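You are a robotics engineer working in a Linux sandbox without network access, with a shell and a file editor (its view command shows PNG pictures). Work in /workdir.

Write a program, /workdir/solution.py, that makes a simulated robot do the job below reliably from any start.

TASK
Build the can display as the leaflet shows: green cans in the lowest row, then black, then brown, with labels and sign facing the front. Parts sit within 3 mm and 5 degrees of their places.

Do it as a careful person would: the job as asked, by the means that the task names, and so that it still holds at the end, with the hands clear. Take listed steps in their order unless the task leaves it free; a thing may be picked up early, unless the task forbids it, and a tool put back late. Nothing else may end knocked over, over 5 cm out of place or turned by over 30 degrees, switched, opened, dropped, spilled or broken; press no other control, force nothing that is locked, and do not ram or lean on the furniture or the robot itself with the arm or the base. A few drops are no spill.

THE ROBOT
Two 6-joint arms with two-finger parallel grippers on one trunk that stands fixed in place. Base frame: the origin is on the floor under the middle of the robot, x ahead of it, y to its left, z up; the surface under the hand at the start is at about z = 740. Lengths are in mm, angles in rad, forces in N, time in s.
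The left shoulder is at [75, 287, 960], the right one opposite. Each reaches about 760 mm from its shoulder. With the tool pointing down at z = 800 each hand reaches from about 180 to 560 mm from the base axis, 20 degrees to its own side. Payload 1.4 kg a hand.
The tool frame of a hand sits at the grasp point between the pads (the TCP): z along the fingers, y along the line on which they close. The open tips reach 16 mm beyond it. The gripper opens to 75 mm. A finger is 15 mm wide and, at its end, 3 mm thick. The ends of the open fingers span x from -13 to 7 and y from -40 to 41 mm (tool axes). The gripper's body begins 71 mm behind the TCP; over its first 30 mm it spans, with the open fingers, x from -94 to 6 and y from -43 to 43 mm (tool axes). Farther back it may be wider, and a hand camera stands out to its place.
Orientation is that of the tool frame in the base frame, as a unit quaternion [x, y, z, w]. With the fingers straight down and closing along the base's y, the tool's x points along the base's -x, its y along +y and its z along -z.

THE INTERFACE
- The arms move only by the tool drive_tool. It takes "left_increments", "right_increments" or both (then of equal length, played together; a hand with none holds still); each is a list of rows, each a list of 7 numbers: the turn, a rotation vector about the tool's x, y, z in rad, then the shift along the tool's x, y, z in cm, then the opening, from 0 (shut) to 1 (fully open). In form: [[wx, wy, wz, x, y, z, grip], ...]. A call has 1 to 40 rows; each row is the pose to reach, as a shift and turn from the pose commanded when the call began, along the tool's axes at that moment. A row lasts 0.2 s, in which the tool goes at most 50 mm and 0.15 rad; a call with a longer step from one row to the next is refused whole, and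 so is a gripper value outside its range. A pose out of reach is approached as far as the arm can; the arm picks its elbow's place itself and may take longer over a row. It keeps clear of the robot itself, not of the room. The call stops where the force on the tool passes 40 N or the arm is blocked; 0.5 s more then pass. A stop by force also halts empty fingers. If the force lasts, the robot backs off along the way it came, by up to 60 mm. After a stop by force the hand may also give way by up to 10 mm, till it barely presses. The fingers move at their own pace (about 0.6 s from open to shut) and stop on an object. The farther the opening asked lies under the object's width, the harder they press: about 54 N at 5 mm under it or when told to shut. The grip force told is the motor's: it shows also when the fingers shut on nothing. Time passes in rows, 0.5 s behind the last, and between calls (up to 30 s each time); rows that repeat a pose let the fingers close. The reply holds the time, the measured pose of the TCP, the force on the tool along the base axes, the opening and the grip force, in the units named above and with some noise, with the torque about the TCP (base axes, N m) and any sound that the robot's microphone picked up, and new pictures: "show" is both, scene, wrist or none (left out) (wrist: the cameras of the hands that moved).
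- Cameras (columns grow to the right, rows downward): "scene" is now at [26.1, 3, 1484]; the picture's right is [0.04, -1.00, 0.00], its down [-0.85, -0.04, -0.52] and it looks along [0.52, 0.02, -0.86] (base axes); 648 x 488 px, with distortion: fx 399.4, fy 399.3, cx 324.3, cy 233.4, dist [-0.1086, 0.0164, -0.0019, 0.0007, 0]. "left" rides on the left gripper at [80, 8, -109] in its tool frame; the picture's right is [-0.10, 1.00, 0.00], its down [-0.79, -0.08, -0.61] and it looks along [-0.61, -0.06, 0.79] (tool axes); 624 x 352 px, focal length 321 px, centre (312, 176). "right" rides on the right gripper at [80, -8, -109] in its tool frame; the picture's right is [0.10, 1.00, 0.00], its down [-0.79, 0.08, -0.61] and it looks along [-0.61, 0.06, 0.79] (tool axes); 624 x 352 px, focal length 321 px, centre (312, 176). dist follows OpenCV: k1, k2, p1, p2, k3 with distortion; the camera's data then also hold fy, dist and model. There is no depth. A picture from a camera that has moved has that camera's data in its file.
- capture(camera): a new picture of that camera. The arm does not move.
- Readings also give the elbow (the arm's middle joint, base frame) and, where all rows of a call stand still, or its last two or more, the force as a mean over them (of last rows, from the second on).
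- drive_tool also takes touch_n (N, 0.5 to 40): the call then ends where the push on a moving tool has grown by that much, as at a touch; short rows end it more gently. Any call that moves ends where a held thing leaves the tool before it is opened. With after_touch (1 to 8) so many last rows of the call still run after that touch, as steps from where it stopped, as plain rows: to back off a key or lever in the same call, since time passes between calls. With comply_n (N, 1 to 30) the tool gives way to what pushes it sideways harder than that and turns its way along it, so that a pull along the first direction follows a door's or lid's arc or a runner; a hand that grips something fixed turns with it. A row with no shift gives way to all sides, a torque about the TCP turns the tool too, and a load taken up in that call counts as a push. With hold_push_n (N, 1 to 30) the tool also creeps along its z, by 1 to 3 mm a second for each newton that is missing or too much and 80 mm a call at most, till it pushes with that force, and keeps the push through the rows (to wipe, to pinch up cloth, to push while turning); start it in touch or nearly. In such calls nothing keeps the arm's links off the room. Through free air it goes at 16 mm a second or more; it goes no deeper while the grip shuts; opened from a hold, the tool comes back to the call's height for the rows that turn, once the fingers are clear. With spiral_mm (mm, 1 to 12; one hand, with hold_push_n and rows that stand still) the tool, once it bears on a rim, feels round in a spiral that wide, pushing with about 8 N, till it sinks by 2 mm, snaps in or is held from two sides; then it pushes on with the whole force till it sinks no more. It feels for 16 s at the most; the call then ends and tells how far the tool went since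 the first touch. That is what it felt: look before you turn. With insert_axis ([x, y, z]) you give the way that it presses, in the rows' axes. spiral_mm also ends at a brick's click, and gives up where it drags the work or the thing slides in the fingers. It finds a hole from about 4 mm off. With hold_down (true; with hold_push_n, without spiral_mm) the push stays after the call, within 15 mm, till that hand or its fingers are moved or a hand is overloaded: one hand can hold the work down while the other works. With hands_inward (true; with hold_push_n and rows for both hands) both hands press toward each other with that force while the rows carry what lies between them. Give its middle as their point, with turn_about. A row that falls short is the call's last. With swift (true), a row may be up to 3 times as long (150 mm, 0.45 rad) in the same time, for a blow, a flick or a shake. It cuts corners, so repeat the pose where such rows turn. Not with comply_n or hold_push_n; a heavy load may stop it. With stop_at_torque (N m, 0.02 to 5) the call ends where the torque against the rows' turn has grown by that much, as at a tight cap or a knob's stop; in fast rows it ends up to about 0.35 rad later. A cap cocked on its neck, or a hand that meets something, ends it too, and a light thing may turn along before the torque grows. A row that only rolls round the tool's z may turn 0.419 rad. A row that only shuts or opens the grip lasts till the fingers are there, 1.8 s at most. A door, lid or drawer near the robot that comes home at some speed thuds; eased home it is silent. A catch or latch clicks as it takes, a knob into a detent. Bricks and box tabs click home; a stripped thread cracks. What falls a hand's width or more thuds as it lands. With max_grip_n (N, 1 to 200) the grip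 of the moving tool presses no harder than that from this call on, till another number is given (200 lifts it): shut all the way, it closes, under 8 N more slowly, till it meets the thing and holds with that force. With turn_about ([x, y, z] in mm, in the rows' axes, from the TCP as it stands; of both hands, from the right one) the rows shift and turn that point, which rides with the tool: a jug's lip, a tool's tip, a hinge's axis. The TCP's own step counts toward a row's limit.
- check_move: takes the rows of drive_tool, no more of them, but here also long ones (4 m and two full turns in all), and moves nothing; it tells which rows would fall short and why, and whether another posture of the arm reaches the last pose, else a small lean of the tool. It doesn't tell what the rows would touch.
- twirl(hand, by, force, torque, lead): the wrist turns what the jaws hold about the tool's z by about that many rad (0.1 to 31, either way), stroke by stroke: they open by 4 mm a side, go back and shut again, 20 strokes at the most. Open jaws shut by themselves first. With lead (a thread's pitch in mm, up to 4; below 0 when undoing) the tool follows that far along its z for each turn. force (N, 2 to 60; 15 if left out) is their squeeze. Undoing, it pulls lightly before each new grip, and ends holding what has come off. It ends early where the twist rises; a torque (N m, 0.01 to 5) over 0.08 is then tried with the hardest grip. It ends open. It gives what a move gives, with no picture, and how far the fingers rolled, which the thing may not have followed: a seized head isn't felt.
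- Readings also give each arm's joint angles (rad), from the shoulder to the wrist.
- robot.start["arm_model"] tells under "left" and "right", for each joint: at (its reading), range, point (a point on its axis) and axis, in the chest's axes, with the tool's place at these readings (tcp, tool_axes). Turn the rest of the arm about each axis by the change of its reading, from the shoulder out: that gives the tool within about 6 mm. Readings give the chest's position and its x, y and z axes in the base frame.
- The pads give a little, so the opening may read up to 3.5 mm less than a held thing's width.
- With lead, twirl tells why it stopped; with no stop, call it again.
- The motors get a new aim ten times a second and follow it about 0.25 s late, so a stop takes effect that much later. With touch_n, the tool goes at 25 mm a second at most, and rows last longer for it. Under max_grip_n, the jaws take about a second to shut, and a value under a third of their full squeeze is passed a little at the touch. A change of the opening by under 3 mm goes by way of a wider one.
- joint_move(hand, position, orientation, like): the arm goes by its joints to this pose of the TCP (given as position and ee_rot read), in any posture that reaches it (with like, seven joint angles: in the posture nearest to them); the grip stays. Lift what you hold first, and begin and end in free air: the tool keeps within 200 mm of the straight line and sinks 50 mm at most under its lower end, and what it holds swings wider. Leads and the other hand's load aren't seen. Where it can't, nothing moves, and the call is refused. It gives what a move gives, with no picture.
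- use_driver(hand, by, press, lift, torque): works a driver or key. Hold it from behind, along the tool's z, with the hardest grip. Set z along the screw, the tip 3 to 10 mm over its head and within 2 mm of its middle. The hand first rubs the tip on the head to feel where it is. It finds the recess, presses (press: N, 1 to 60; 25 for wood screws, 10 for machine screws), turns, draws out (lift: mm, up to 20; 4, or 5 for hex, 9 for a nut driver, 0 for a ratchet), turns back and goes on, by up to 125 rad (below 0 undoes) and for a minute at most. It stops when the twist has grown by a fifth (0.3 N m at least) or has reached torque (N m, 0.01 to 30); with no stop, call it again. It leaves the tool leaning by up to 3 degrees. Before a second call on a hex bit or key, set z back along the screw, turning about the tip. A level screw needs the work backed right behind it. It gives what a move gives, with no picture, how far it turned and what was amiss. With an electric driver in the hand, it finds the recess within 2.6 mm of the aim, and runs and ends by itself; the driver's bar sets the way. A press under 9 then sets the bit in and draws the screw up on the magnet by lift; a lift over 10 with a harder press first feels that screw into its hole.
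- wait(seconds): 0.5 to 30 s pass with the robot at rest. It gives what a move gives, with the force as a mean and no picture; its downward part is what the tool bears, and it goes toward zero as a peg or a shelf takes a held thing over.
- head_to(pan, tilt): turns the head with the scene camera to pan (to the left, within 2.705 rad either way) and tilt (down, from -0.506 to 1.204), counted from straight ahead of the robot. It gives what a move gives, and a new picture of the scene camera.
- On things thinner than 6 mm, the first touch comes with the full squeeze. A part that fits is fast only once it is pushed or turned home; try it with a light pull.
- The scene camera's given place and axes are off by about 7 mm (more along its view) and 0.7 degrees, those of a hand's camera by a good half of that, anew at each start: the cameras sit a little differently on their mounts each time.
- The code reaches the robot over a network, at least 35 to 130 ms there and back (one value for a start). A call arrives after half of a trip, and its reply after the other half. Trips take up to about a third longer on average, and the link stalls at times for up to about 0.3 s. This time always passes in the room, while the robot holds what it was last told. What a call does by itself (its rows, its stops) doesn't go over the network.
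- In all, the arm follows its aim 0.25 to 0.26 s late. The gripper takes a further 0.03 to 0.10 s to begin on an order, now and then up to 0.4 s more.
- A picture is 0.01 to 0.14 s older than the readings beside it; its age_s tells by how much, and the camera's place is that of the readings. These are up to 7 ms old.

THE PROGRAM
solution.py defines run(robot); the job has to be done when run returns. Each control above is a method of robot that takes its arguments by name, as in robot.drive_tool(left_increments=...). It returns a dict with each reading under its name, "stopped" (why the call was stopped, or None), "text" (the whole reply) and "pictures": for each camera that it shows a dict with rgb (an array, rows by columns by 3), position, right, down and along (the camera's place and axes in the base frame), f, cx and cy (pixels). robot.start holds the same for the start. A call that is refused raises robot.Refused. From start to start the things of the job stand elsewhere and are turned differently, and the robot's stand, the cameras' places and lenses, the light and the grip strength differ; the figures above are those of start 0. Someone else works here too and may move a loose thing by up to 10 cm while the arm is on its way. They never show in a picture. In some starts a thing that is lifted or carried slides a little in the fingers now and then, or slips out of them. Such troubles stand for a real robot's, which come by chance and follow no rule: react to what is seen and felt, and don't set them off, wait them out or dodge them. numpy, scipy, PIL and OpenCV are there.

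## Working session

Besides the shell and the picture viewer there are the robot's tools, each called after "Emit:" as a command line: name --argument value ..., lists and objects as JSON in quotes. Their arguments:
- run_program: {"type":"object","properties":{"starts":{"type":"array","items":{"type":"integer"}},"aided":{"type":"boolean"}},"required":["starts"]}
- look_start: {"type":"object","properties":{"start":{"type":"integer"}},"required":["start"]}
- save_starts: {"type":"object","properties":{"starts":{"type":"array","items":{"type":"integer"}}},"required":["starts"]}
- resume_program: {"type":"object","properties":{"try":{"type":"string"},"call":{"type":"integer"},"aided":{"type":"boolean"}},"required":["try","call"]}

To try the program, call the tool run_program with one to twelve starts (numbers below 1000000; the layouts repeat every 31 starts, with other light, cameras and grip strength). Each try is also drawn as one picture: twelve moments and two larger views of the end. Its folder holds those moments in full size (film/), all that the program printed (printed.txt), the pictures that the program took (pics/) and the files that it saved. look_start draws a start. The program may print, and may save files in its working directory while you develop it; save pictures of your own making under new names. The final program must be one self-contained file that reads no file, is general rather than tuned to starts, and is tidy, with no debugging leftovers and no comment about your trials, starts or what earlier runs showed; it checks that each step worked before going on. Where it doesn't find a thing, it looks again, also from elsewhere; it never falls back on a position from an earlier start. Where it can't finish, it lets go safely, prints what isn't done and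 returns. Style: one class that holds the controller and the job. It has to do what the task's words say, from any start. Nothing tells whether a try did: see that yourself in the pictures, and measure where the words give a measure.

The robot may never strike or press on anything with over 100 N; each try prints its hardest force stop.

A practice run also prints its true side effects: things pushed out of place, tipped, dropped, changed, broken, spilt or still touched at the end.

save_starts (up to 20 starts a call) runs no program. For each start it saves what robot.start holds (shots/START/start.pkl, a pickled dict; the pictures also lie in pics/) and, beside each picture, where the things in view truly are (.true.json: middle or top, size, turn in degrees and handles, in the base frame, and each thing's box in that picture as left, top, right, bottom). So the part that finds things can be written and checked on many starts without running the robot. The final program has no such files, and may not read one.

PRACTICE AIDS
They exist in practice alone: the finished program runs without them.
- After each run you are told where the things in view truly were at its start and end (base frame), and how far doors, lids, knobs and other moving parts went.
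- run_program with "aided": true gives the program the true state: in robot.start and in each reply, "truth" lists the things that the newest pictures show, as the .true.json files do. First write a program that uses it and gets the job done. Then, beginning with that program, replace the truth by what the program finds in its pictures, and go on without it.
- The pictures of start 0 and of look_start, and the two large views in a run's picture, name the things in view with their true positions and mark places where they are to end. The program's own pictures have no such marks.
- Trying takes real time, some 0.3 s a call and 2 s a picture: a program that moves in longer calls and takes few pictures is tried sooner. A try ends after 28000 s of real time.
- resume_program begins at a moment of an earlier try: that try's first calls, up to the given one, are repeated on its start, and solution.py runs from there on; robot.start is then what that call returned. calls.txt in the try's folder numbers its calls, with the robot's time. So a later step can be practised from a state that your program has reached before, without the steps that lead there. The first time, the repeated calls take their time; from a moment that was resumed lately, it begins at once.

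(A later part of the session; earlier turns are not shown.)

```bash
cd /workdir && cat src/a_geo.py src/b_arm.py src/c_shapes.py src/c_work.py
```

```text
"""Builds the can display: base turned to the front, sides, shelves, sign, then the cans.

Every picture is matched against edge models of the parts. One Kalman filter holds the
parts' poses together with the errors of the arms and cameras. Units are mm, rad and N.
"""
from itertools import product
from types import SimpleNamespace as Record

import cv2
import numpy as np
from scipy.ndimage import gaussian_filter
from scipy.sparse.csgraph import dijkstra
from scipy.spatial.transform import Rotation

RAD = np.pi / 180
X, Y, Z = range(3)
EX, EY, EZ = np.eye(3)
TABLE = 740.0


# ------------------------------------------------------------------ poses (4 x 4 matrices)

def norm(v):
    return np.linalg.norm(v, axis=-1)


def unit(v):
    v = np.asarray(v, float)
    return v / np.maximum(norm(v), 1e-9)[..., None]


def wrap(angle, period=2 * np.pi):
    return (angle + period / 2) % period - period / 2


def pose(position, rotation):
    t = np.eye(4)
    t[:3, 3], t[:3, :3] = position, rotation
    return t


def shift(x=0.0, y=0.0, z=0.0):
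    return pose((x, y, z), np.eye(3))


def spin(axis, angle):
    """The turn about X, Y or Z; an array of angles gives an array of poses."""
    t = np.tile(np.eye(4), np.shape(angle) + (1, 1))
    a, b = (axis + 1) % 3, (axis + 2) % 3
    t[..., a, a] = t[..., b, b] = np.cos(angle)
    t[..., b, a], t[..., a, b] = np.sin(angle), -np.sin(angle)
    return t


def flat(x, y, yaw, z=TABLE):
    return shift(x, y, z) @ spin(Z, yaw)


def about(point, motion):
    return shift(*point) @ motion @ shift(*-np.asarray(point, float))


def inverse(t):
    return np.linalg.inv(t)


def apply(t, points):
    return np.asarray(points, float) @ np.swapaxes(t[..., :3, :3], -1, -2) + (
        t[..., None, :3, 3] if t.ndim > 2 else t[:3, 3])


def nudge(vector):
    """The pose with this shift (first three numbers) and rotation vector (last three)."""
    return pose(vector[:3], cv2.Rodrigues(np.array(vector[3:], float))[0])


def offset(a, b):
    """The vector v for which a @ nudge(v) is b."""
    step = inverse(a) @ b
    return np.concatenate([step[:3, 3], Rotation.from_matrix(step[:3, :3]).as_rotvec()])


def adjoint(t):
    """Turns a small nudge of the frame t into the same motion, as a nudge of t's parent."""
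    result = np.zeros((6, 6))
    result[:3, :3] = result[3:, 3:] = t[:3, :3]
    result[:3, 3:] = np.cross(t[:3, 3], t[:3, :3].T).T
    return result


def between(a, b, step, turn):
    """Poses on the straight way from a (left out) to b, at most this far apart."""
    v = offset(a, b)
    count = int(max(norm(v[:3]) / step, norm(v[3:]) / turn)) + 1
    return [a @ nudge(v * (i + 1) / count) for i in range(count)]


def yaw_of(t):
    return np.arctan2(t[1, 0] - t[0, 1], t[0, 0] + t[1, 1])


def tilt_of(t):
    return np.arccos(np.clip(t[2, 2], -1, 1))


def spread(mm, degrees):
    """Six standard deviations of a nudge, from one or three numbers for shift and turn each."""
    return np.concatenate([np.ones(3) * mm, np.ones(3) * degrees * RAD])


# ------------------------------------------------------------------ the arms

JOINTS = [0, 1, 3, 4, 5, 6]
JOINT_AXES = (Z, Y, Y, Y, X, Z)
LINK_MASSES = ((1, (132, 0, 0), 1.4), (2, (126, 0, 0), 1.0), (3, (0, 0, -74), 0.45),
               (4, (0, 0, -35), 0.4), (6, (-40, 0, -90), 0.65))
STIFFNESS = np.array([80, 80, 80, 5, 5, 5]) * 1000.0
FRICTION_LAG = np.array([[9, 27, 22, 22, 15, 15], [-9, -19, -22, -20, -16, -15]]) / 1000
LEAST_BEND = 0.12
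FULL_OPENING = 75.0
TIP = 15.5
DOWN = spin(Y, np.pi)

# Balls (x, y, z, radius) that fill a finger, with y counted from its pad, and the rest of a hand.
FINGER_BALLS = np.array([
    (4.5, 1, 14.5, 1), (-4.5, 1, 14.5, 1), (5, 2, 7, 2), (-3, 2, 7, 2), (-10, 2, 7, 2),
    (5, 2.5, -2, 2.5), (-6, 2.5, -2, 2.5), (-17, 2.5, -2, 2.5), (5, 3.5, -14, 3.5),
    (-6, 3.5, -14, 3.5), (-16, 3.5, -14, 3.5), (-26, 3.5, -14, 3.5), (2, 7, -32, 7),
    (-18, 7, -32, 7), (-38, 7, -32, 7), (-2, 11, -54, 11), (-26, 11, -54, 11), (-52, 11, -54, 11)])
PALM_BALLS = np.array(
    [(x, y, -86, 17) for x in (-9, -33, -56, -79) for y in (-33, -11, 11, 33)]
    + [(-45, 0, z, 36) for z in (-125, -165)]
    + [(88, 0, -119, 29), (50, 0, -135, 12), (20, 0, -140, 12)])
FINGERS = 2 * len(FINGER_BALLS)


def arm_geometry(start, name):
    """The arm as a chain of plain turns and shifts, from the model that the robot tells."""
    model = start['arm_model'][name]
    at, limits, point, axis = (np.array(model[key], float)[JOINTS] for key in ('at', 'range', 'point', 'axis'))
    outward = np.cross(axis[1], EZ)
    outward *= np.sign(outward @ (point[1] - point[0]))
    heading = np.arctan2(outward[1], outward[0])
    plane = inverse(shift(*point[0]) @ spin(Z, heading))
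    p, a = apply(plane, point), axis @ plane[:3, :3].T
    sign = np.sign([a[0, Z], a[1, Y], a[2, Y], a[3, Y], a[4, X], a[5, Z]])
    a = a * sign[:, None]
    pitch = [np.arctan2(-v[Z], v[X]) for v in (p[2] - p[1], p[3] - p[2], a[4])]
    angles = np.array([heading, *np.diff(pitch, prepend=0), -np.arcsin(a[5, Y]), at[5] * sign[5]])
    drop = (p[4] - p[3]) @ np.cross(a[4], EY)
    links = [shift(), shift(p[1, X], 0, p[1, Z]), shift(norm(p[2] - p[1])), shift(norm(p[3] - p[2])),
             shift(z=drop), shift(), shift()]
    arm = Record(root=point[0] + start['chest position'], sign=sign, zero=angles - at * sign,
                 limits=limits, links=links)
    limits[2] = np.sort((np.maximum(limits[2] * sign[2] + arm.zero[2], LEAST_BEND) - arm.zero[2]) * sign[2])
    tool = pose(np.array(model['tcp']) - point[0], Rotation.from_matrix(np.transpose(model['tool_axes'])).as_matrix())
    links[6] = inverse(link_frames(arm, at)[5]) @ tool
    return arm


def link_frames(arm, joints):
    """The frames of the six links and of the tool, seen from the arm's root."""
    angles = joints * arm.sign + arm.zero
    frames, t = [], np.eye(4)
    for i, axis in enumerate(JOINT_AXES):
        t = t @ arm.links[i] @ spin(axis, angles[..., i])
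        frames.append(t)
    return np.stack(frames + [t @ arm.links[6]], axis=-3)


def solve_arm(arm, tool):
    """The joints that give these tool poses, and how far (rad) the elbow is from stretched."""
    wrist = tool @ inverse(arm.links[6])
    x, y, z = np.moveaxis(wrist[..., :3, 3], -1, 0)
    heading = np.arctan2(y, x)
    r = spin(Z, -heading) @ wrist
    pitch = np.arctan2(r[..., 0, 2], r[..., 2, 2])
    upper, fore, drop = arm.links[2][X, 3], arm.links[3][X, 3], arm.links[4][Z, 3]
    out = np.hypot(x, y) - arm.links[1][X, 3] - drop * np.sin(pitch)
    up = z - arm.links[1][Z, 3] - drop * np.cos(pitch)
    elbow = np.arccos(np.clip((out ** 2 + up ** 2 - upper ** 2 - fore ** 2) / (2 * upper * fore), -1, 1))
    shoulder = -np.arctan2(up, out) - np.arctan2(fore * np.sin(elbow), upper + fore * np.cos(elbow))
    angles = np.stack([heading, shoulder, elbow, pitch - shoulder - elbow,
                       -np.arcsin(np.clip(r[..., 1, 2], -1, 1)), np.arctan2(r[..., 1, 0], r[..., 1, 1])], axis=-1)
    middle = arm.limits.mean(axis=1)
    return middle + wrap((angles - arm.zero) * arm.sign - middle), elbow


def joint_axes(arm, frames):
    """The directions of the six joint axes and a point on each."""
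    axes = np.stack([frames[..., i, :3, axis] for i, axis in enumerate(JOINT_AXES)], axis=-2)
    return axes * arm.sign[:, None], frames[..., :6, :3, 3]


def torques(arm, frames, link, point, force):
    """The joint torques (N mm) of a force that acts on this point of a link."""
    axes, pivots = joint_axes(arm, frames)
    where = apply(frames[..., link, :, :], [point])
    return (axes * np.cross(where - pivots, force)).sum(axis=-1) * (np.arange(6) <= link)


def error_terms(arm, joints, lag):
    """What a joint's true angle may differ by from its reading: a constant, flex, sag and play."""
    frames = link_frames(arm, joints)
    weight = sum(torques(arm, frames, link, point, -9.81 * kg * EZ) for link, point, kg in LINK_MASSES)
    lag = lag * np.ones_like(joints)
    return np.stack([np.ones_like(lag), lag, weight / 1000, np.tanh(lag / 0.01)], axis=-2)


def arm_balls(frames, opening):
    """Centres and radii of balls that fill the arm: the fingers first, the upper arm last."""
    hand = np.vstack([FINGER_BALLS, FINGER_BALLS * (1, -1, 1, 1), PALM_BALLS])
    groups = ((6, hand), (3, np.array([(20, 0, -70, 40), (0, 0, 0, 42)])),
              (2, np.array([(x, 0, 0, 42) for x in range(0, 250, 50)])),
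              (1, np.array([(x, 0, 0, 45) for x in range(100, 250, 50)])))
    centres = np.concatenate([apply(frames[..., link, :, :], balls[:, :3]) for link, balls in groups], axis=-2)
    half = np.asarray(opening)[..., None, None] / 2 * frames[..., 6, None, :3, Y]
    centres[..., :FINGERS, :] += half * np.repeat([1, -1], FINGERS // 2)[:, None]
    return centres, np.concatenate([balls[:, 3] for _, balls in groups])


# ------------------------------------------------------------------ the parts
# A part's origin is the middle of its underside. Its front is -y; a side's low step is at -x.

BASE_TOP, SLOT_X, SLOT_HALF, SLOT_DEPTH = 25.0, 115.0, 105.5, 15.0
STEPS = ((-75.0, 28.0), (-13.0, 58.0), (49.0, 88.0))
POST_X, POST_TOP, POST_NOTCH, SIGN_NOTCH = 93.0, 175.0, 15.0, 8.0
SHELF_TOP, WELL_DEPTH = 12.0, 6.0
WELLS = {'long row': (-75.0, 0.0, 75.0), 'short row': (-40.0, 40.0)}
CAN_RADIUS, CAN_TOP = 26.5, 56.0
ROW_COLOURS = ('green', 'black', 'brown')
STANDING = spin(X, np.pi / 2)
NONE = np.zeros(3)


def edge(a, b, faces, darker=NONE, step=4.0):
    """Samples of an edge: point, direction, the normals of its two faces, and the darker way."""
    a, b = np.array(a, float), np.array(b, float)
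    count = max(1, round(norm(b - a) / step))
    samples = np.tile(np.array([a, unit(b - a), *faces, darker], float), (count, 1, 1))
    samples[:, 0] += np.outer((np.arange(count) + 0.5) / count, b - a)
    return samples


def ring(x, z, radius, count, darker=0.0):
    """The rim of a round hole in a level face."""
    out = spin(Z, np.arange(count) * 2 * np.pi / count)[:, :3, X]
    return np.stack([(x, 0, z) + radius * out, np.cross(EZ, out), EZ + 0 * out, -out, -darker * out], axis=1)


def rectangle(x0, x1, y0, y1):
    return [(x0, y0), (x1, y0), (x1, y1), (x0, y1)]


def sides_of(outline):
    corners = np.c_[outline, np.zeros(len(outline))]
    ends = np.roll(corners, -1, axis=0)
    normals = unit(np.cross(ends - corners, EZ))
    return zip(corners, ends, normals, np.roll(normals, 1, axis=0))


def prism(outline, low, high, step=4.0):
    edges = []
    for a, b, normal, before in sides_of(outline):
        edges += [edge(a + high * EZ, b + high * EZ, (EZ, normal), step=step),
                  edge(a + low * EZ, b + low * EZ, (-EZ, normal), step=step),
                  edge(a + low * EZ, a + high * EZ, (before, normal), step=step)]
    return np.vstack(edges)


def dark_patch(outline, height):
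    return np.vstack([edge(a + height * EZ, b + height * EZ, (EZ, NONE), -normal)
                      for a, b, normal, _ in sides_of(outline)])


def make_shape(kind, edges, boxes, kg, **more):
    """Boxes are (low corner, high corner). Marks are points of the front that are greener than plain."""
    boxes = np.array(boxes, float)
    corners = np.array([corner for box in boxes for corner in product(*box.T)])
    shape = Record(kind=kind, edges=edges, boxes=boxes, kg=kg, pegs=(), marks=None, round=False,
                   middle=corners.mean(axis=0), hull=np.vstack([corners, edges[::4, 0]]), symmetric=False, pale=False)
    vars(shape).update(more)
    return shape


def front_marks(half, y, heights):
    return np.array([(x, y, z) for x in np.linspace(-half, half, 21) for z in heights])


def base_shape():
    slots = [dark_patch(rectangle(x - 5, x + 5, -SLOT_HALF, SLOT_HALF), BASE_TOP) for x in (-SLOT_X, SLOT_X)]
    edges = np.vstack([prism(rectangle(-135, 135, -120, 120), 0, BASE_TOP, 5), *slots])
    return make_shape('base', edges, [((-135, -120, 0), (135, 120, BASE_TOP))], 1.0,
                      marks=front_marks(85, -120, (10, 12.5, 15)), plain=-0.14, symmetric=True)


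def side_shape():
    outline = [(-105, 0), (105, 0), (105, 175), (96.25, 175), (96.25, 160), (89.75, 160), (89.75, 175),
               (81, 175), (81, 88), (19, 88), (19, 58), (-43, 58), (-43, 28), (-105, 28)]
    boxes = [((x, -4.5, 0), (105, 4.5, z)) for x, z in ((-105, 28), (-43, 58), (19, 88), (81, 175))]
    shape = make_shape('side', prism(outline, -4.5, 4.5, 3.5) @ STANDING[:3, :3].T, boxes, 0.08,
                       pegs=[(x, z, 16.3, 3.8) for x, z in STEPS], middle=np.array([33.0, 0, 49]), pale=True)
    shape.hull = np.vstack([shape.hull, [(x, 0, z + 16.3) for x, z in STEPS]])
    return shape


def shelf_shape(kind):
    edges = [prism(rectangle(-128, 128, -30, 30), 0, SHELF_TOP, 5)]
    edges += [ring(x, SHELF_TOP, 27.3, 36) for x in WELLS[kind]]
    edges += [ring(x, SHELF_TOP, 4.1, 10, darker=1.0) for x in (-SLOT_X, SLOT_X)]
    return make_shape(kind, np.vstack(edges), [((-128, -30, 0), (128, 30, SHELF_TOP))], 0.09, symmetric=True)


def sign_shape():
    outline = [(-128, 0), (-120.5, 0), (-120.5, 8), (-109.5, 8), (-109.5, 0), (109.5, 0), (109.5, 8),
               (120.5, 8), (120.5, 0), (128, 0), (128, 60), (-128, 60)]
    edges = np.vstack([prism(outline, -2.5, 2.5, 3.5), dark_patch(rectangle(-104.5, 104.5, 9.5, 53.5), 2.5)])
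    return make_shape('sign', edges @ STANDING[:3, :3].T, [((-128, -2.5, 0), (128, 2.5, 60))], 0.05,
                      marks=front_marks(95, -2.5, (15, 22, 48)), plain=0.05, symmetric=True, pale=True)


def can_shape():
    rim = ring(0, CAN_TOP - 1, CAN_RADIUS, 40)
    box = ((-CAN_RADIUS, -CAN_RADIUS, 0), (CAN_RADIUS, CAN_RADIUS, CAN_TOP))
    hull = np.vstack([rim[::3, 0] * (1, 1, 0) + z * EZ for z in (0, CAN_TOP / 2, CAN_TOP)])
    return make_shape('can', rim, [box], 0.13, round=True, hull=hull)


def finger_edges(opening):
    """The outline of both fingers in the tool's frame, as the hand's own camera sees it."""
    edges = []
    for side in (1, -1):
        for a, b, darker in (((5, -0.15, TIP), (-5.6, -0.15, TIP), -EZ),
                             ((-5.6, -0.15, TIP), (-42.8, 1, -30), EY),
                             ((8.5, 1.3, TIP), (9, 6.2, -13.8), -EY),
                             ((9, 6.2, -13.8), (9.3, 21, -50), -EY)):
            a, b = (np.array([a, b]) + EY * opening / 2) * (1, side, 1)
            edges.append(edge(a, b, (EX, NONE), darker * (1, side, 1), 2.0))
    return np.vstack(edges)


def outline_from(shape, eye):
    """A shape's edges, with the outlines of its round pieces as they lie for this eye."""
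    if shape.round:
        toward = unit(eye * (1, 1, 0))
        graze = np.arccos(min(1.0, CAN_RADIUS / max(norm(eye[:2]), 1)))
        out = -shape.edges[:, 3]
        facing = out @ toward > np.cos(graze)
        arcs = []
        for keep, radius, z in ((~facing, 26.5, 55.3), (facing, 26.2, 53.0), (facing, 26.3, 0.8)):
            arc = shape.edges[keep].copy()
            arc[:, 0] = out[keep] * radius + z * EZ
            arc[:, 2:4] = unit(eye - arc[:, 0])[:, None] * [[1], [0]]
            arcs.append(arc)
        if graze > 0.2:
            for way in apply(spin(Z, np.array([graze, -graze])), [toward])[:, 0]:
                arcs.append(edge(26.2 * way + 4 * EZ, 26.2 * way + 51 * EZ, (toward, NONE), step=3.5))
        return np.vstack(arcs)
    edges = [shape.edges]
    for x, z, height, radius in shape.pegs:
        toward = unit((eye - (x, 0, 0)) * (1, 1, 0))
        for way in (np.cross(EZ, toward), np.cross(toward, EZ)):
            foot = (x, 0, z) + radius * way
            edges.append(edge(foot + 2 * EZ, foot + (height - radius) * EZ, (toward, NONE), step=3.0))
    return np.vstack(edges)


SHAPES = {shape.kind: shape for shape in (
    base_shape(), side_shape(), shelf_shape('long row'), shelf_shape('short row'), sign_shape(), can_shape())}


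# ------------------------------------------------------------------ solids: what is in the way

def solids_of(boxes, t, is_round=False):
    """Each solid is (pose of its middle, half sizes, whether it is a cylinder)."""
    return [(t @ shift(*(low + high) / 2), (high - low) / 2, is_round) for low, high in np.array(boxes, float)]


def distances(points, solids):
    """The signed distance from each point to the nearest of the solids, up to 200 mm."""
    cloud = points.reshape(-1, 3)
    nearest = np.full(len(cloud), 200.0)
    for t, half, is_round in solids:
        local = np.abs((cloud - t[:3, 3]) @ t[:3, :3])
        beyond = local - half
        if is_round:
            beyond[:, X], beyond[:, Y] = np.hypot(local[:, X], local[:, Y]) - half[X], -1e3
        worst = np.maximum(np.maximum(beyond[:, X], beyond[:, Y]), beyond[:, Z])
        near = np.flatnonzero(worst < nearest)
        exact = norm(np.maximum(beyond[near], 0)) + np.minimum(worst[near], 0)
        nearest[near] = np.minimum(nearest[near], exact)
    return nearest.reshape(points.shape[:-1])


def behind_solids(eye, points, solids, grow):
    """Whether the solids, grown by so much, hide each point from the eye."""
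    hidden = np.zeros(len(points), bool)
    for t, half, is_round in solids:
        start, way = (points - t[:3, 3]) @ t[:3, :3], (eye - points) @ t[:3, :3] + 1e-9
        a, b = (-half - grow - start) / way, (half + grow - start) / way
        enter, leave = np.minimum(a, b), np.maximum(a, b)
        if is_round:
            speed = (way[:, :2] ** 2).sum(axis=1)
            middle = -(start * way)[:, :2].sum(axis=1) / speed
            chord = middle ** 2 - ((start[:, :2] ** 2).sum(axis=1) - (half[X] + grow) ** 2) / speed
            chord = np.sqrt(np.maximum(chord, 0))
            enter[:, X], leave[:, X] = middle - chord, middle + chord
        hidden |= np.maximum(enter.max(axis=1), 0) < np.minimum(leave.min(axis=1), 1)
    return hidden


def behind_balls(eye, points, centres, radii):
    rays, to_ball = points - eye, centres - eye
    length = norm(rays)[:, None]
    along = rays @ to_ball.T / length
    return (((to_ball ** 2).sum(axis=1) - along ** 2 < radii ** 2) & (along > 0) & (along < length)).any(axis=1)


# ------------------------------------------------------------------ where parts go and how they are taken

def make_places():
    """The places of the display in the base's frame, in the leaflet's order."""
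    def place(name, kind, t, colour=None):
        return Record(name=name, kind=kind, pose=t, colour=colour, part=None)

    floor, rows = BASE_TOP - SLOT_DEPTH, list(zip(('lowest', 'middle', 'top'), ('long row', 'long row', 'short row'), STEPS))
    places = [place(f'{name} side', 'side', flat(x, 0, np.pi / 2, floor)) for name, x in (('left', -SLOT_X), ('right', SLOT_X))]
    places += [place(f'{name} shelf', kind, shift(0, y, floor + z)) for name, kind, (y, z) in rows]
    places.append(place('sign', 'sign', shift(0, POST_X, floor + POST_TOP - POST_NOTCH - SIGN_NOTCH)))
    for (name, kind, (y, z)), colour in list(zip(rows, ROW_COLOURS))[::-1]:
        places += [place(f'{colour} can {i + 1} of the {name} row', 'can', shift(x, y, floor + z + SHELF_TOP - WELL_DEPTH), colour)
                   for i, x in enumerate(WELLS[kind])]
    return places


def pinches(spots, headings, tilts, width, play, by_tips=False):
    """Rows of (tool pose, width, opening, cost). A spot is the TCP, or the lowest point of the tips, and a cost."""
    rows = []
    for (x, y, z, cost), heading, tilt in product(spots, headings, np.array(tilts) * RAD):
        z += (TIP * np.cos(tilt) + 5.5 * abs(np.sin(tilt))) * by_tips
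        tool = shift(x, y, z) @ spin(Z, heading * RAD) @ spin(Y, -tilt) @ DOWN
        rows.append((tool, width, min(width + 2 * play, FULL_OPENING), cost + 2 * tilt ** 2))
    return rows


def make_grasps(kind):
    if kind == 'base':
        rows = pinches([(x, y, BASE_TOP - 12, abs(y) / 100) for x in (-127.5, 127.5) for y in range(-80, 81, 40)],
                       (90, -90), (0, 15, 30, 45), 15, 3.3, by_tips=True)
    elif kind == 'side':
        rows = pinches([(33, 0, 70, 0), (55, 0, 68, 0.7)], (0,), range(20, 66, 5), 9, 14)
        rows += pinches([(93, 0, 140, 3)], (0, 180), range(0, 50, 10), 9, 14)
    elif kind == 'sign':
        rows = pinches([(x, 0, 44, abs(x) / 25) for x in (0, 20, -20, 45, -45)], (0, 180), range(0, 56, 5), 5, 16)
    elif kind == 'can':
        rows = pinches([(0, 0, 38, 0), (0, 0, 46, 0.8)], range(0, 360, 10), range(10, 61, 10), 53, 11)
    else:
        wells = np.array(WELLS[kind])
        rows = pinches([(x, 0, 2.5, abs(x) / 25) for x in (0, 20, -20, 45, -45)], (0, 180), range(-20, 51, 10), 60, 8, by_tips=True)
        rows += pinches([(x, 0, SHELF_TOP - WELL_DEPTH, WEB_COST) for x in (wells[1:] + wells[:-1]) / 2],
                        (90, -90), range(0, 51, 10), wells[1] - wells[0] - 53.6, 10, by_tips=True)
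    return Record(**{key: np.array(column) for key, column in zip(('tools', 'widths', 'openings', 'costs'), zip(*rows))})


WEB_COST = 5.0
GRASPS = {kind: make_grasps(kind) for kind in SHAPES}
HOVER = 52.0


def backed(tools, far=HOVER):
    """The tool poses from which a grasp is approached: above it and behind it."""
    result = np.array(tools)
    result[..., :3, 3] += far * unit(EZ - result[..., :3, Z])
    return result


def way_in(kind, press):
    """The poses through which a part is worked into its place, which is the origin.

    The part goes in askew with one corner first, which finds the opening and leads the rest.
    All poses from the second on ask for so many mm more depth than the part can have there.
    """
    def askew(corner, at, roll, pitch, yaw=0.0):
        turn = spin(Z, yaw * RAD) @ spin(Y, pitch * RAD) @ spin(X, roll * RAD)
        return shift(*at) @ about(corner, turn)

    def circle(z, radius):
        return [shift(radius * np.cos(a), radius * np.sin(a), z) for a in np.arange(1, 8) * np.pi / 3]

    if kind == 'side':
        toe, top = (-105, 0, 0), SLOT_DEPTH
        return [askew(toe, (10, 3.5, top + 8), 8, -5), askew(toe, (10, 3.5, top - press), 8, -5),
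                askew(toe, (10, -4, top - press - 1), 8, -5), askew(toe, (8, 0, top - 8), 2, -5),
                askew(toe, (-4, 0, top - 9), 0, -5), askew(toe, (-3, 0, 0), 0, -2), shift(-1, 0, -press)]
    if kind == 'sign':
        toe, top = (SLOT_X, 0, 0), POST_NOTCH + SIGN_NOTCH
        return [askew(toe, (0, 3.5, top + 7), 8, 3), askew(toe, (0, 3.5, top - press), 8, 3),
                askew(toe, (0, -5, top - press - 1), 8, 3), askew(toe, (0, 0, top - 11), 4, 3.5, -1),
                askew(toe, (0, 0, top - 11), 4, 1.5, -1), askew(toe, (0, 0, top - 11), 4, 1.3, 1.4),
                shift(0, 0, 4), shift(4, 0, 3), shift(-4, 0, 2), shift(0, 0, -press)]
    if kind == 'can':
        toe = (CAN_RADIUS, 0, 0)
        return [askew(toe, (-6, 0, WELL_DEPTH + 7), 0, 8), askew(toe, (-6, 0, 2), 0, 8), askew(toe, (1, 0, 0), 0, 8),
                askew(toe, (4, 0, -press / 2), 0, 6), shift(2.5, 0, -press), shift(0, 0, -press)]
    return [shift(z=23), shift(z=16 - press), *circle(14 - press, 2.2), shift(z=3), *circle(-press, 1.2)[::2], shift(z=-press)]
```

```bash
cd /workdir && cat src/d_vision.py src/d_words.py
```

```text
# ------------------------------------------------------------------ pictures

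ORIENTATIONS = 8
EDGE_NOISE = 0.4


def make_view(picture):
    """A picture without distortion, its lens, and the camera's pose as the robot tells it."""
    image = picture['rgb'].astype(np.float32)
    focal = np.array([picture['f'], picture.get('fy', picture['f'])], float)
    centre = np.array([picture['cx'], picture['cy']]) - 0.5
    mask = np.ones(image.shape[:2], np.uint8)
    if picture.get('dist') is not None:
        lens = np.array([[focal[0], 0, centre[0]], [0, focal[1], centre[1]], [0, 0, 1]])
        wider, centre = lens + [[0, 0, 30], [0, 0, 30], [0, 0, 0]], centre + 30
        maps = cv2.initUndistortRectifyMap(lens, np.array(picture['dist'], float), None, wider,
                                           (image.shape[1] + 60, image.shape[0] + 60), cv2.CV_32FC1)
        image = np.maximum(cv2.remap(image, *maps, cv2.INTER_CUBIC, borderMode=cv2.BORDER_REPLICATE), 0)
        mask = cv2.remap(mask, *maps, cv2.INTER_NEAREST)
    axes = Rotation.from_matrix(np.transpose([picture[key] for key in ('right', 'down', 'along')]))
    mask = cv2.erode(mask, np.ones((7, 7)), borderValue=0)
    return Record(image=image, mask=mask, focal=focal, centre=centre, maps={},
                  told=pose(picture['position'], axes.as_matrix()))


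def project(view, points):
    """Pixels of points that are given in the camera's frame."""
    return points[..., :2] / np.maximum(points[..., 2:], 1) * view.focal + view.centre


def in_picture(view, points):
    pixels = np.round(project(view, points))
    height, width = view.mask.shape
    columns, rows = (np.clip(pixels[..., i], 0, size - 1).astype(int) for i, size in enumerate((width, height)))
    return (view.mask[rows, columns] > 0) & (points[..., Z] > 25)


def colours_at(view, pixels):
    grid = pixels.reshape(len(pixels), -1, 2).astype(np.float32)
    colours = cv2.remap(view.image, grid, None, cv2.INTER_CUBIC, borderMode=cv2.BORDER_REPLICATE)
    return colours.reshape(pixels.shape[:-1] + (3,))


def mask_own_hand(view, mount, opening):
    """Blanks the fingers and the palm in the picture of the hand's own camera."""
    palm = [(x, y, -69) for x in (-100, 9) for y in (-58, 58)]
    tip = [(9, 0, TIP), (9, 1.5, TIP), (-6, 0, TIP), (9, 6.5, -14), (-30, 0, -14), (9, 0, -14)]
    root = [(9, 0, -14), (9, 6.5, -14), (-30, 0, -14), (9.5, 29, -69), (-75, 0, -69), (9.5, 0, -69)]
    pieces = [(np.array(piece) + EY * opening / 2) * (1, side, 1) for piece in (tip, root) for side in (1, -1)]
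    for piece in pieces + [palm]:
        hull = cv2.convexHull(np.round(project(view, apply(inverse(mount), piece))).astype(np.int32))
        cv2.fillConvexPoly(view.mask, hull, 0)
        cv2.polylines(view.mask, [hull], True, 0, 9)


def edge_maps(image, mask, blur):
    """For each orientation, how much more edge there is near a pixel than round about."""
    smooth = cv2.GaussianBlur(np.log(image + 20), (0, 0), 0.8)
    dx, dy = cv2.Sobel(smooth, -1, 1, 0) / 8, cv2.Sobel(smooth, -1, 0, 1) / 8
    xx, xy, yy = (np.einsum('ijk,ijk->ij', a, b) for a, b in ((dx, dx), (dx, dy), (dy, dy)))
    maps = []
    for angle in np.arange(ORIENTATIONS) * np.pi / ORIENTATIONS:
        c, s = np.float32(np.cos(angle)), np.float32(np.sin(angle))
        across = np.maximum(c * c * xx + 2 * c * s * xy + s * s * yy, 0)
        strength = np.clip((np.sqrt(across) - np.sqrt(np.maximum(xx + yy - across, 0))) / 0.06, 0, 1) * mask
        maps.append(cv2.GaussianBlur(strength, (0, 0), blur) - cv2.blur(strength, (int(4 * blur) * 2 + 1,) * 2))
    return np.array(maps)


def rim_maps(image, mask, blur):
    """For each direction, how much a pale face ends that way near a pixel."""
    pale = cv2.GaussianBlur(np.log(image[..., 2] + 20), (0, 0), 0.6)
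    dx, dy = cv2.Sobel(pale, -1, 1, 0) / 8, cv2.Sobel(pale, -1, 0, 1) / 8
    maps = []
    for angle in np.arange(2 * ORIENTATIONS) * np.pi / ORIENTATIONS:
        c, s = np.float32(np.cos(angle)), np.float32(np.sin(angle))
        maps.append(cv2.GaussianBlur(np.tanh(-(c * dx + s * dy) / 0.2) * mask, (0, 0), blur / 2))
    return np.array(maps)


def orientation_of(normals, count=ORIENTATIONS):
    return np.round(np.arctan2(normals[..., 1], normals[..., 0]) / np.pi * ORIENTATIONS).astype(int) % count


def edge_pixels(view, edges, t):
    """Where edge samples fall in the picture: pixels, normals, and the pixels' rates per nudge of t."""
    points = apply(t, edges[:, 0])
    lens = np.zeros((len(edges), 2, 3))
    lens[:, 0, 0] = lens[:, 1, 1] = 1
    lens[:, :, 2] = -points[:, :2] / points[:, 2:]
    lens = lens * view.focal[:, None] / points[:, 2, None, None] @ t[:3, :3]
    along = unit(np.einsum('nij,nj->ni', lens, edges[:, 1]))
    rates = np.concatenate([lens, np.cross(edges[:, None, 0], lens)], axis=2)
    return project(view, points), along[:, ::-1] * (-1, 1), rates


def find_edges(view, pixels, normals, darker, reach):
    """How far along each normal the likeliest edge lies, and whether there is one."""
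    steps = np.arange(-reach - 1, reach + 1.1, 0.5)
    lines = pixels[:, None] + steps[:, None] * normals[:, None]
    along = normals[:, None, ::-1] * (1.5, -1.5)
    before, middle, after = (colours_at(view, lines + k * along) for k in (-1, 0, 1))
    profile = (before + middle + after) / 3
    change = profile[:, 2:] - profile[:, :-2]
    slope = norm(change) / np.sqrt(3)
    centre = slope[:, 1:-1]
    peaks = (centre >= slope[:, :-2]) & (centre > slope[:, 2:]) & (centre > 2.5 + 0.012 * profile[:, 2:-2].mean(axis=2))
    peaks &= change[:, 1:-1].sum(axis=2) * darker[:, None] <= 0
    peaks &= centre > 0.5 * norm(after - before)[:, 2:-2]
    merit = peaks * np.minimum(centre, 25) * np.exp(-0.5 * (steps[2:-2] / (0.6 * reach)) ** 2)
    rows, best = np.arange(len(pixels)), merit.argmax(axis=1)
    a, b, c = (slope[rows, best + k] for k in range(3))
    return steps[best + 2] + 0.25 * (a - c) / np.minimum(a - 2 * b + c, -1e-6), merit[rows, best] > 0


def refine(view, edges, expected, covariance, guess):
    """Draws a pose onto the picture's edges. Gives it with its information and share of hits."""
    prior, t = inverse(covariance), guess
    for reach in (4.0, 3.0, 2.0, 2.0):
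        pixels, normals, rates = edge_pixels(view, edges, t)
        rates = np.einsum('ni,nij->nj', normals, rates)
        darker = (rates[:, :3] * edges[:, 4]).sum(axis=1)
        gaps, found = find_edges(view, pixels, normals, darker, reach)
        step, drift = np.zeros(6), offset(expected, t)
        for _ in range(3):
            rest = gaps - rates @ step
            weights = found / (1 + (rest / (0.3 * reach)) ** 2) ** 2 / EDGE_NOISE ** 2 / max(2, len(edges) / 30)
            information, pull = rates.T @ (rates * weights[:, None]), rates.T @ (weights * gaps)
            step = np.linalg.solve(information + prior, pull - prior @ drift)
        seen = t @ nudge(np.linalg.solve(information + 0.05 * prior, pull - 0.05 * prior @ drift))
        t = t @ nudge(step)
    drift = offset(expected, t)
    share = np.mean(found * np.exp(-0.5 * ((gaps - rates @ step) / 0.7) ** 2))
    return Record(pose=t, seen=seen, information=information, share=share, surprise=drift @ prior @ drift)


def rough_guesses(view, edges, expected, covariance, random):
    """The few poses, out of all that the covariance allows, under which the edges fit best."""
    edges = edges[::len(edges) // 150 + 1]
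    pixels, normals, rates = edge_pixels(view, edges, expected)
    root = np.linalg.cholesky(covariance)
    across = np.einsum('ni,nij->nj', normals, rates) @ root
    _, sizes, modes = np.linalg.svd(across / np.sqrt(len(edges)), full_matrices=False)
    if sizes[0] < 0.9:
        return [expected]
    blur = 1.2 if sizes[0] < 6 else 2.4
    if blur not in view.maps:
        view.maps[blur] = edge_maps(view.image, view.mask, blur)
    maps, kinds = view.maps[blur], orientation_of(normals)
    moves = (rates @ root @ modes.T).reshape(-1, 6).T.astype(np.float32)

    def merits(trials):
        at = (trials.astype(np.float32) @ moves).reshape(len(trials), -1, 2) + (pixels + 0.5).astype(np.float32)
        at = np.clip(at.astype(np.int32), 0, np.array(maps.shape[:0:-1], np.int32) - 1)
        return maps[kinds, at[..., 1], at[..., 0]].mean(axis=1) - 0.002 * (trials ** 2).sum(axis=1)

    count = int(np.clip(12 * np.prod(1 + 1.5 * sizes / blur), 300, 30000))
    trials = random.normal(0, 1.4, (count, 6)) * (sizes > 0.3)
    trials[0] = 0
    trials = trials[np.argsort(-merits(trials))[:24]]
    for scale in (2.0, 1.2, 0.7, 0.4):
        steps = random.normal(size=(len(trials), 30, 6)) * np.minimum(0.6, scale * blur / (sizes + 1e-6)) * (sizes > 0.3)
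        steps[:, 0] = 0
        near = trials[:, None] + steps
        trials = near[np.arange(len(near)), merits(near.reshape(-1, 6)).reshape(len(near), -1).argmax(axis=1)]
    chosen = []
    for trial in trials[np.argsort(-merits(trials))]:
        if len(chosen) < 4 and all(norm((trial - other) * sizes) > 2 for other in chosen):
            chosen.append(trial)
    return [expected @ nudge(root @ modes.T @ trial) for trial in chosen]


def match(view, edges, expected, covariance, random):
    """The best fit of the edges near the expected pose; 'lead' is its margin over another fit."""
    fits = [refine(view, edges, expected, covariance, guess)
            for guess in rough_guesses(view, edges, expected, covariance, random)]
    for fit in fits:
        fit.merit = fit.share - 0.006 * fit.surprise
    best = max(fits, key=lambda fit: fit.merit)
    pixels, normals, _ = edge_pixels(view, edges, best.pose)
    best.lead = 1.0
    for fit in fits:
        apart = ((project(view, apply(fit.pose, edges[:, 0])) - pixels) * normals).sum(axis=1)
        if np.sqrt(np.mean(apart ** 2)) > 2:
            best.lead = min(best.lead, best.merit - fit.merit)
    return best


def from_above(view, camera, height, low, high, step):
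    """The picture laid out on a level plane: columns go along x, rows along y. Also its mask."""
    to_camera = inverse(camera)
    lens = np.array([[view.focal[0], 0, view.centre[0]], [0, view.focal[1], view.centre[1]], [0, 0, 1]])
    warp = lens @ np.c_[to_camera[:3, :2] * step, apply(to_camera, (*low, height))]
    size = tuple(int(n) for n in (np.asarray(high) - low) / step)
    image, mask = (cv2.warpPerspective(layer, warp, size, flags=cv2.WARP_INVERSE_MAP | cv2.INTER_LINEAR)
                   for layer in (view.image, view.mask))
    depth = warp[2, 0] * np.arange(size[0]) + warp[2, 1] * np.arange(size[1])[:, None] + warp[2, 2]
    return image, cv2.erode(mask * (depth > 25), np.ones((3, 3)))


def candidates(view, camera, shape, floor, low, high, count):
    """The likeliest upright poses of a shape whose middle lies in a rectangle, by its top edges."""
    step, rim = 2.5, 72
    edges = shape.edges[(shape.edges[:, 2:4, Z].max(axis=1) > 0.9) & (np.abs(shape.edges[:, 1, Z]) < 0.1)]
    edges = np.vstack([edges[::len(edges) // 160 + 1]] + [
        edge((x + way * radius, -2, z + height / 2), (x + way * radius, 2, z + height / 2), (EZ, -way * EX), step=0.5)
        for x, z, height, radius in shape.pegs for way in (1, -1)])
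    kinds = orientation_of(edges[:, 1])
    weights = np.bincount(kinds)[kinds] ** -0.6
    low = np.array(low, float)
    make_maps = rim_maps if shape.pale else edge_maps
    maps = {z: make_maps(*from_above(view, camera, floor + z, low - rim * step, np.add(high, rim * step), step), 1.2)
            for z in set(np.round(edges[:, 0, Z]))}
    rows, columns = (size - 2 * rim for size in next(iter(maps.values())).shape[1:])
    yaws = [0.0] if shape.round else np.arange(0, 180 if shape.symmetric else 360, 2.5) * RAD
    merit, best_yaw = np.full((rows, columns), -1e3, np.float32), np.zeros((rows, columns))
    for yaw in yaws:
        turned = edges @ spin(Z, yaw)[:3, :3].T
        total = np.zeros_like(merit)
        cells = np.round(turned[:, 0, :2] / step).astype(int) + rim
        kinds = orientation_of(turned[:, 2] + turned[:, 3], 2 * ORIENTATIONS)
        for (x, y), z, kind, weight in zip(cells, np.round(edges[:, 0, Z]), kinds, weights / weights.sum()):
            total += np.float32(weight) * maps[z][kind % len(maps[z]), y:y + rows, x:x + columns]
        best_yaw[total > merit] = yaw
        merit = np.maximum(merit, total)
    ys, xs = np.nonzero(merit == cv2.dilate(merit, np.ones((7, 7))))
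    order = np.argsort(-merit[ys, xs])[:count]
    return [(flat(*(low + step * np.array([x, y])), best_yaw[y, x], floor), merit[y, x])
            for y, x in zip(ys[order], xs[order])]


# ------------------------------------------------------------------ print: labels, strip and sign

LABEL_HEIGHTS = np.arange(8.0, 49.0, 2.0)
LABEL_NORMALS = -spin(Z, np.arange(360) * RAD)[:, :3, Y]
# Patches of the label: from and to degrees right of its front, from and to height, how fully covered.
LABEL_INK = ((-82, -73, 3, 52, 0.5), (70, 79, 3, 52, 0.5), (-29, 52, 34, 45, 0.3), (-28, -23, 34, 47, 0.9),
             (-13, -8, 34, 45, 0.9), (-1, 4, 34, 45, 0.9), (11, 16, 34, 45, 0.9), (24, 29, 34, 45, 0.9),
             (35, 39, 34, 39, 0.8), (46, 51, 34, 45, 0.9), (-31, 57, 22, 26, 0.35), (-31, 10, 9, 12, 0.25),
             (29, 60, 9, 12, 0.25), (-59, -57, 22, 42, 0.25), (-43, -41, 22, 42, 0.25), (-54, -46, 9, 20, 0.15))
LABEL_WHITE = ((-152, -101, 10, 46, 0.8), (92, 137, 12, 43, 1.0), (99, 130, 21, 38, 0.3))
# The channel that shows the print best, and how bright paper and ink are in it.
LABEL_TONES = {'green': (0, 0.55, 0.15), 'black': (2, 0.25, 0.9), 'brown': (2, 0.35, 0.8)}


def label_picture(colour):
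    _, paper, ink = LABEL_TONES[colour]
    picture = np.full((len(LABEL_HEIGHTS), 360), paper)
    for patches, tone in ((LABEL_INK, ink), (LABEL_WHITE, 1.0)):
        for left, right, low, high, cover in patches:
            rows = (LABEL_HEIGHTS >= low) & (LABEL_HEIGHTS <= high)
            picture[np.ix_(rows, np.arange(left, right + 1))] = paper + cover * (tone - paper)
    return gaussian_filter(picture, (0.5, 1.5), mode=('nearest', 'wrap'))


def detail_of(picture, weights):
    """An unrolled can without its shading."""
    picture = np.log(picture)
    mean, total = (gaussian_filter(a, (3, 14), mode=('nearest', 'wrap')) for a in (picture * weights, weights))
    return picture - mean / (total + 1e-6)


def label_match(colours, weights, colour):
    """How well an unrolled can fits the label, for each degree that the can may be turned by."""
    def correlate(a, b):
        return np.fft.irfft((np.fft.rfft(a) * np.conj(np.fft.rfft(b))).sum(axis=0))

    seen = detail_of(colours[..., LABEL_TONES[colour][0]], weights)
    model = detail_of(label_picture(colour), np.ones_like(weights))
    return correlate(seen * weights, model) / np.sqrt(
        ((seen ** 2 * weights).sum() + 1) * (correlate(weights, model ** 2) + 0.01 * weights.sum()))


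def label_tones(colours, weights, turn):
    """How green and how brown a can is: by its paper, and by the print's contrast in red and blue."""
    picture = np.roll(label_picture('black'), turn, axis=1)
    paper = (gaussian_filter(picture, (0.7, 3), mode=('nearest', 'wrap')) < 0.3) & (weights > 0)
    red, green, blue = np.log(np.median(colours[paper if paper.any() else weights > 0], axis=0))
    model = detail_of(picture, weights) * weights
    in_red, in_blue = (abs((detail_of(colours[..., channel], weights) * model).sum()) for channel in (0, 2))
    return np.array([green - red, 1.5 * red - blue - 1.5 * min(in_red / (in_blue + 1e-6), 1.0)])


def lead_of(scores):
    """The best of 360 scores, in degrees, and by how much it beats those of other turns."""
    best = int(scores.argmax())
    return best, scores[best] - np.roll(scores, -best)[14:-14].max()


# ------------------------------------------------------------------ the room

LEAFLET_HALF, LEAFLET_HEIGHT = 216.0, 380.0
TRUNK = [((-300, -420, 0), (155, 420, 890)), ((-300, -90, 0), (90, 90, 1600))]


def find_room(view, camera):
    """The x of the table's front edge, the y of its left edge and the leaflet's foot, if it shows."""
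    step, low = 2.5, np.array([100.0, -400.0])
    image, mask = from_above(view, camera, TABLE, low, (1000, 750), step)
    xs, ys = (low[i] + step * np.arange(size) for i, size in enumerate(image.shape[1::-1]))
    warmth = np.log(image[..., 0] + 10) - np.log(image[..., 2] + 10)
    middle_x, middle_y = (xs > 320) & (xs < 620), (ys > 0) & (ys < 400)
    wood = (warmth > 0.6 * np.median(warmth[middle_y][:, middle_x])) & (mask > 0)
    front = xs[(xs < 400) & (wood[middle_y].mean(axis=0) < 0.45)].max(initial=150.0) + 8
    left = ys[(ys > 300) & (wood[:, (xs > 280) & (xs < 820)].mean(axis=1) < 0.2)].min(initial=750.0)
    grid = np.stack([*np.meshgrid(*[step * np.arange(-104, 105)] * 2), np.zeros((209, 209))], axis=-1)
    best, leaflet = 0.55, None
    for yaw in np.arange(-24, 25, 2) * RAD:
        behind, beside = np.moveaxis(apply(spin(Z, -yaw), grid)[..., :2], -1, 0)
        sheet = (behind > 0) & (behind < 25) & (np.abs(beside) < LEAFLET_HALF)
        round_it = (behind > -15) & (behind < 25) & (np.abs(beside) < LEAFLET_HALF + 20) & ~sheet
        merit = cv2.filter2D(wood.astype(np.float32), -1, round_it / round_it.sum() - sheet / sheet.sum())
        merit *= (xs > 500) & (xs < 830)
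        row, column = np.unravel_index(merit.argmax(), merit.shape)
        if merit[row, column] > best:
            best, leaflet = merit[row, column], flat(xs[column], ys[row], yaw)
    return front, left, leaflet
```

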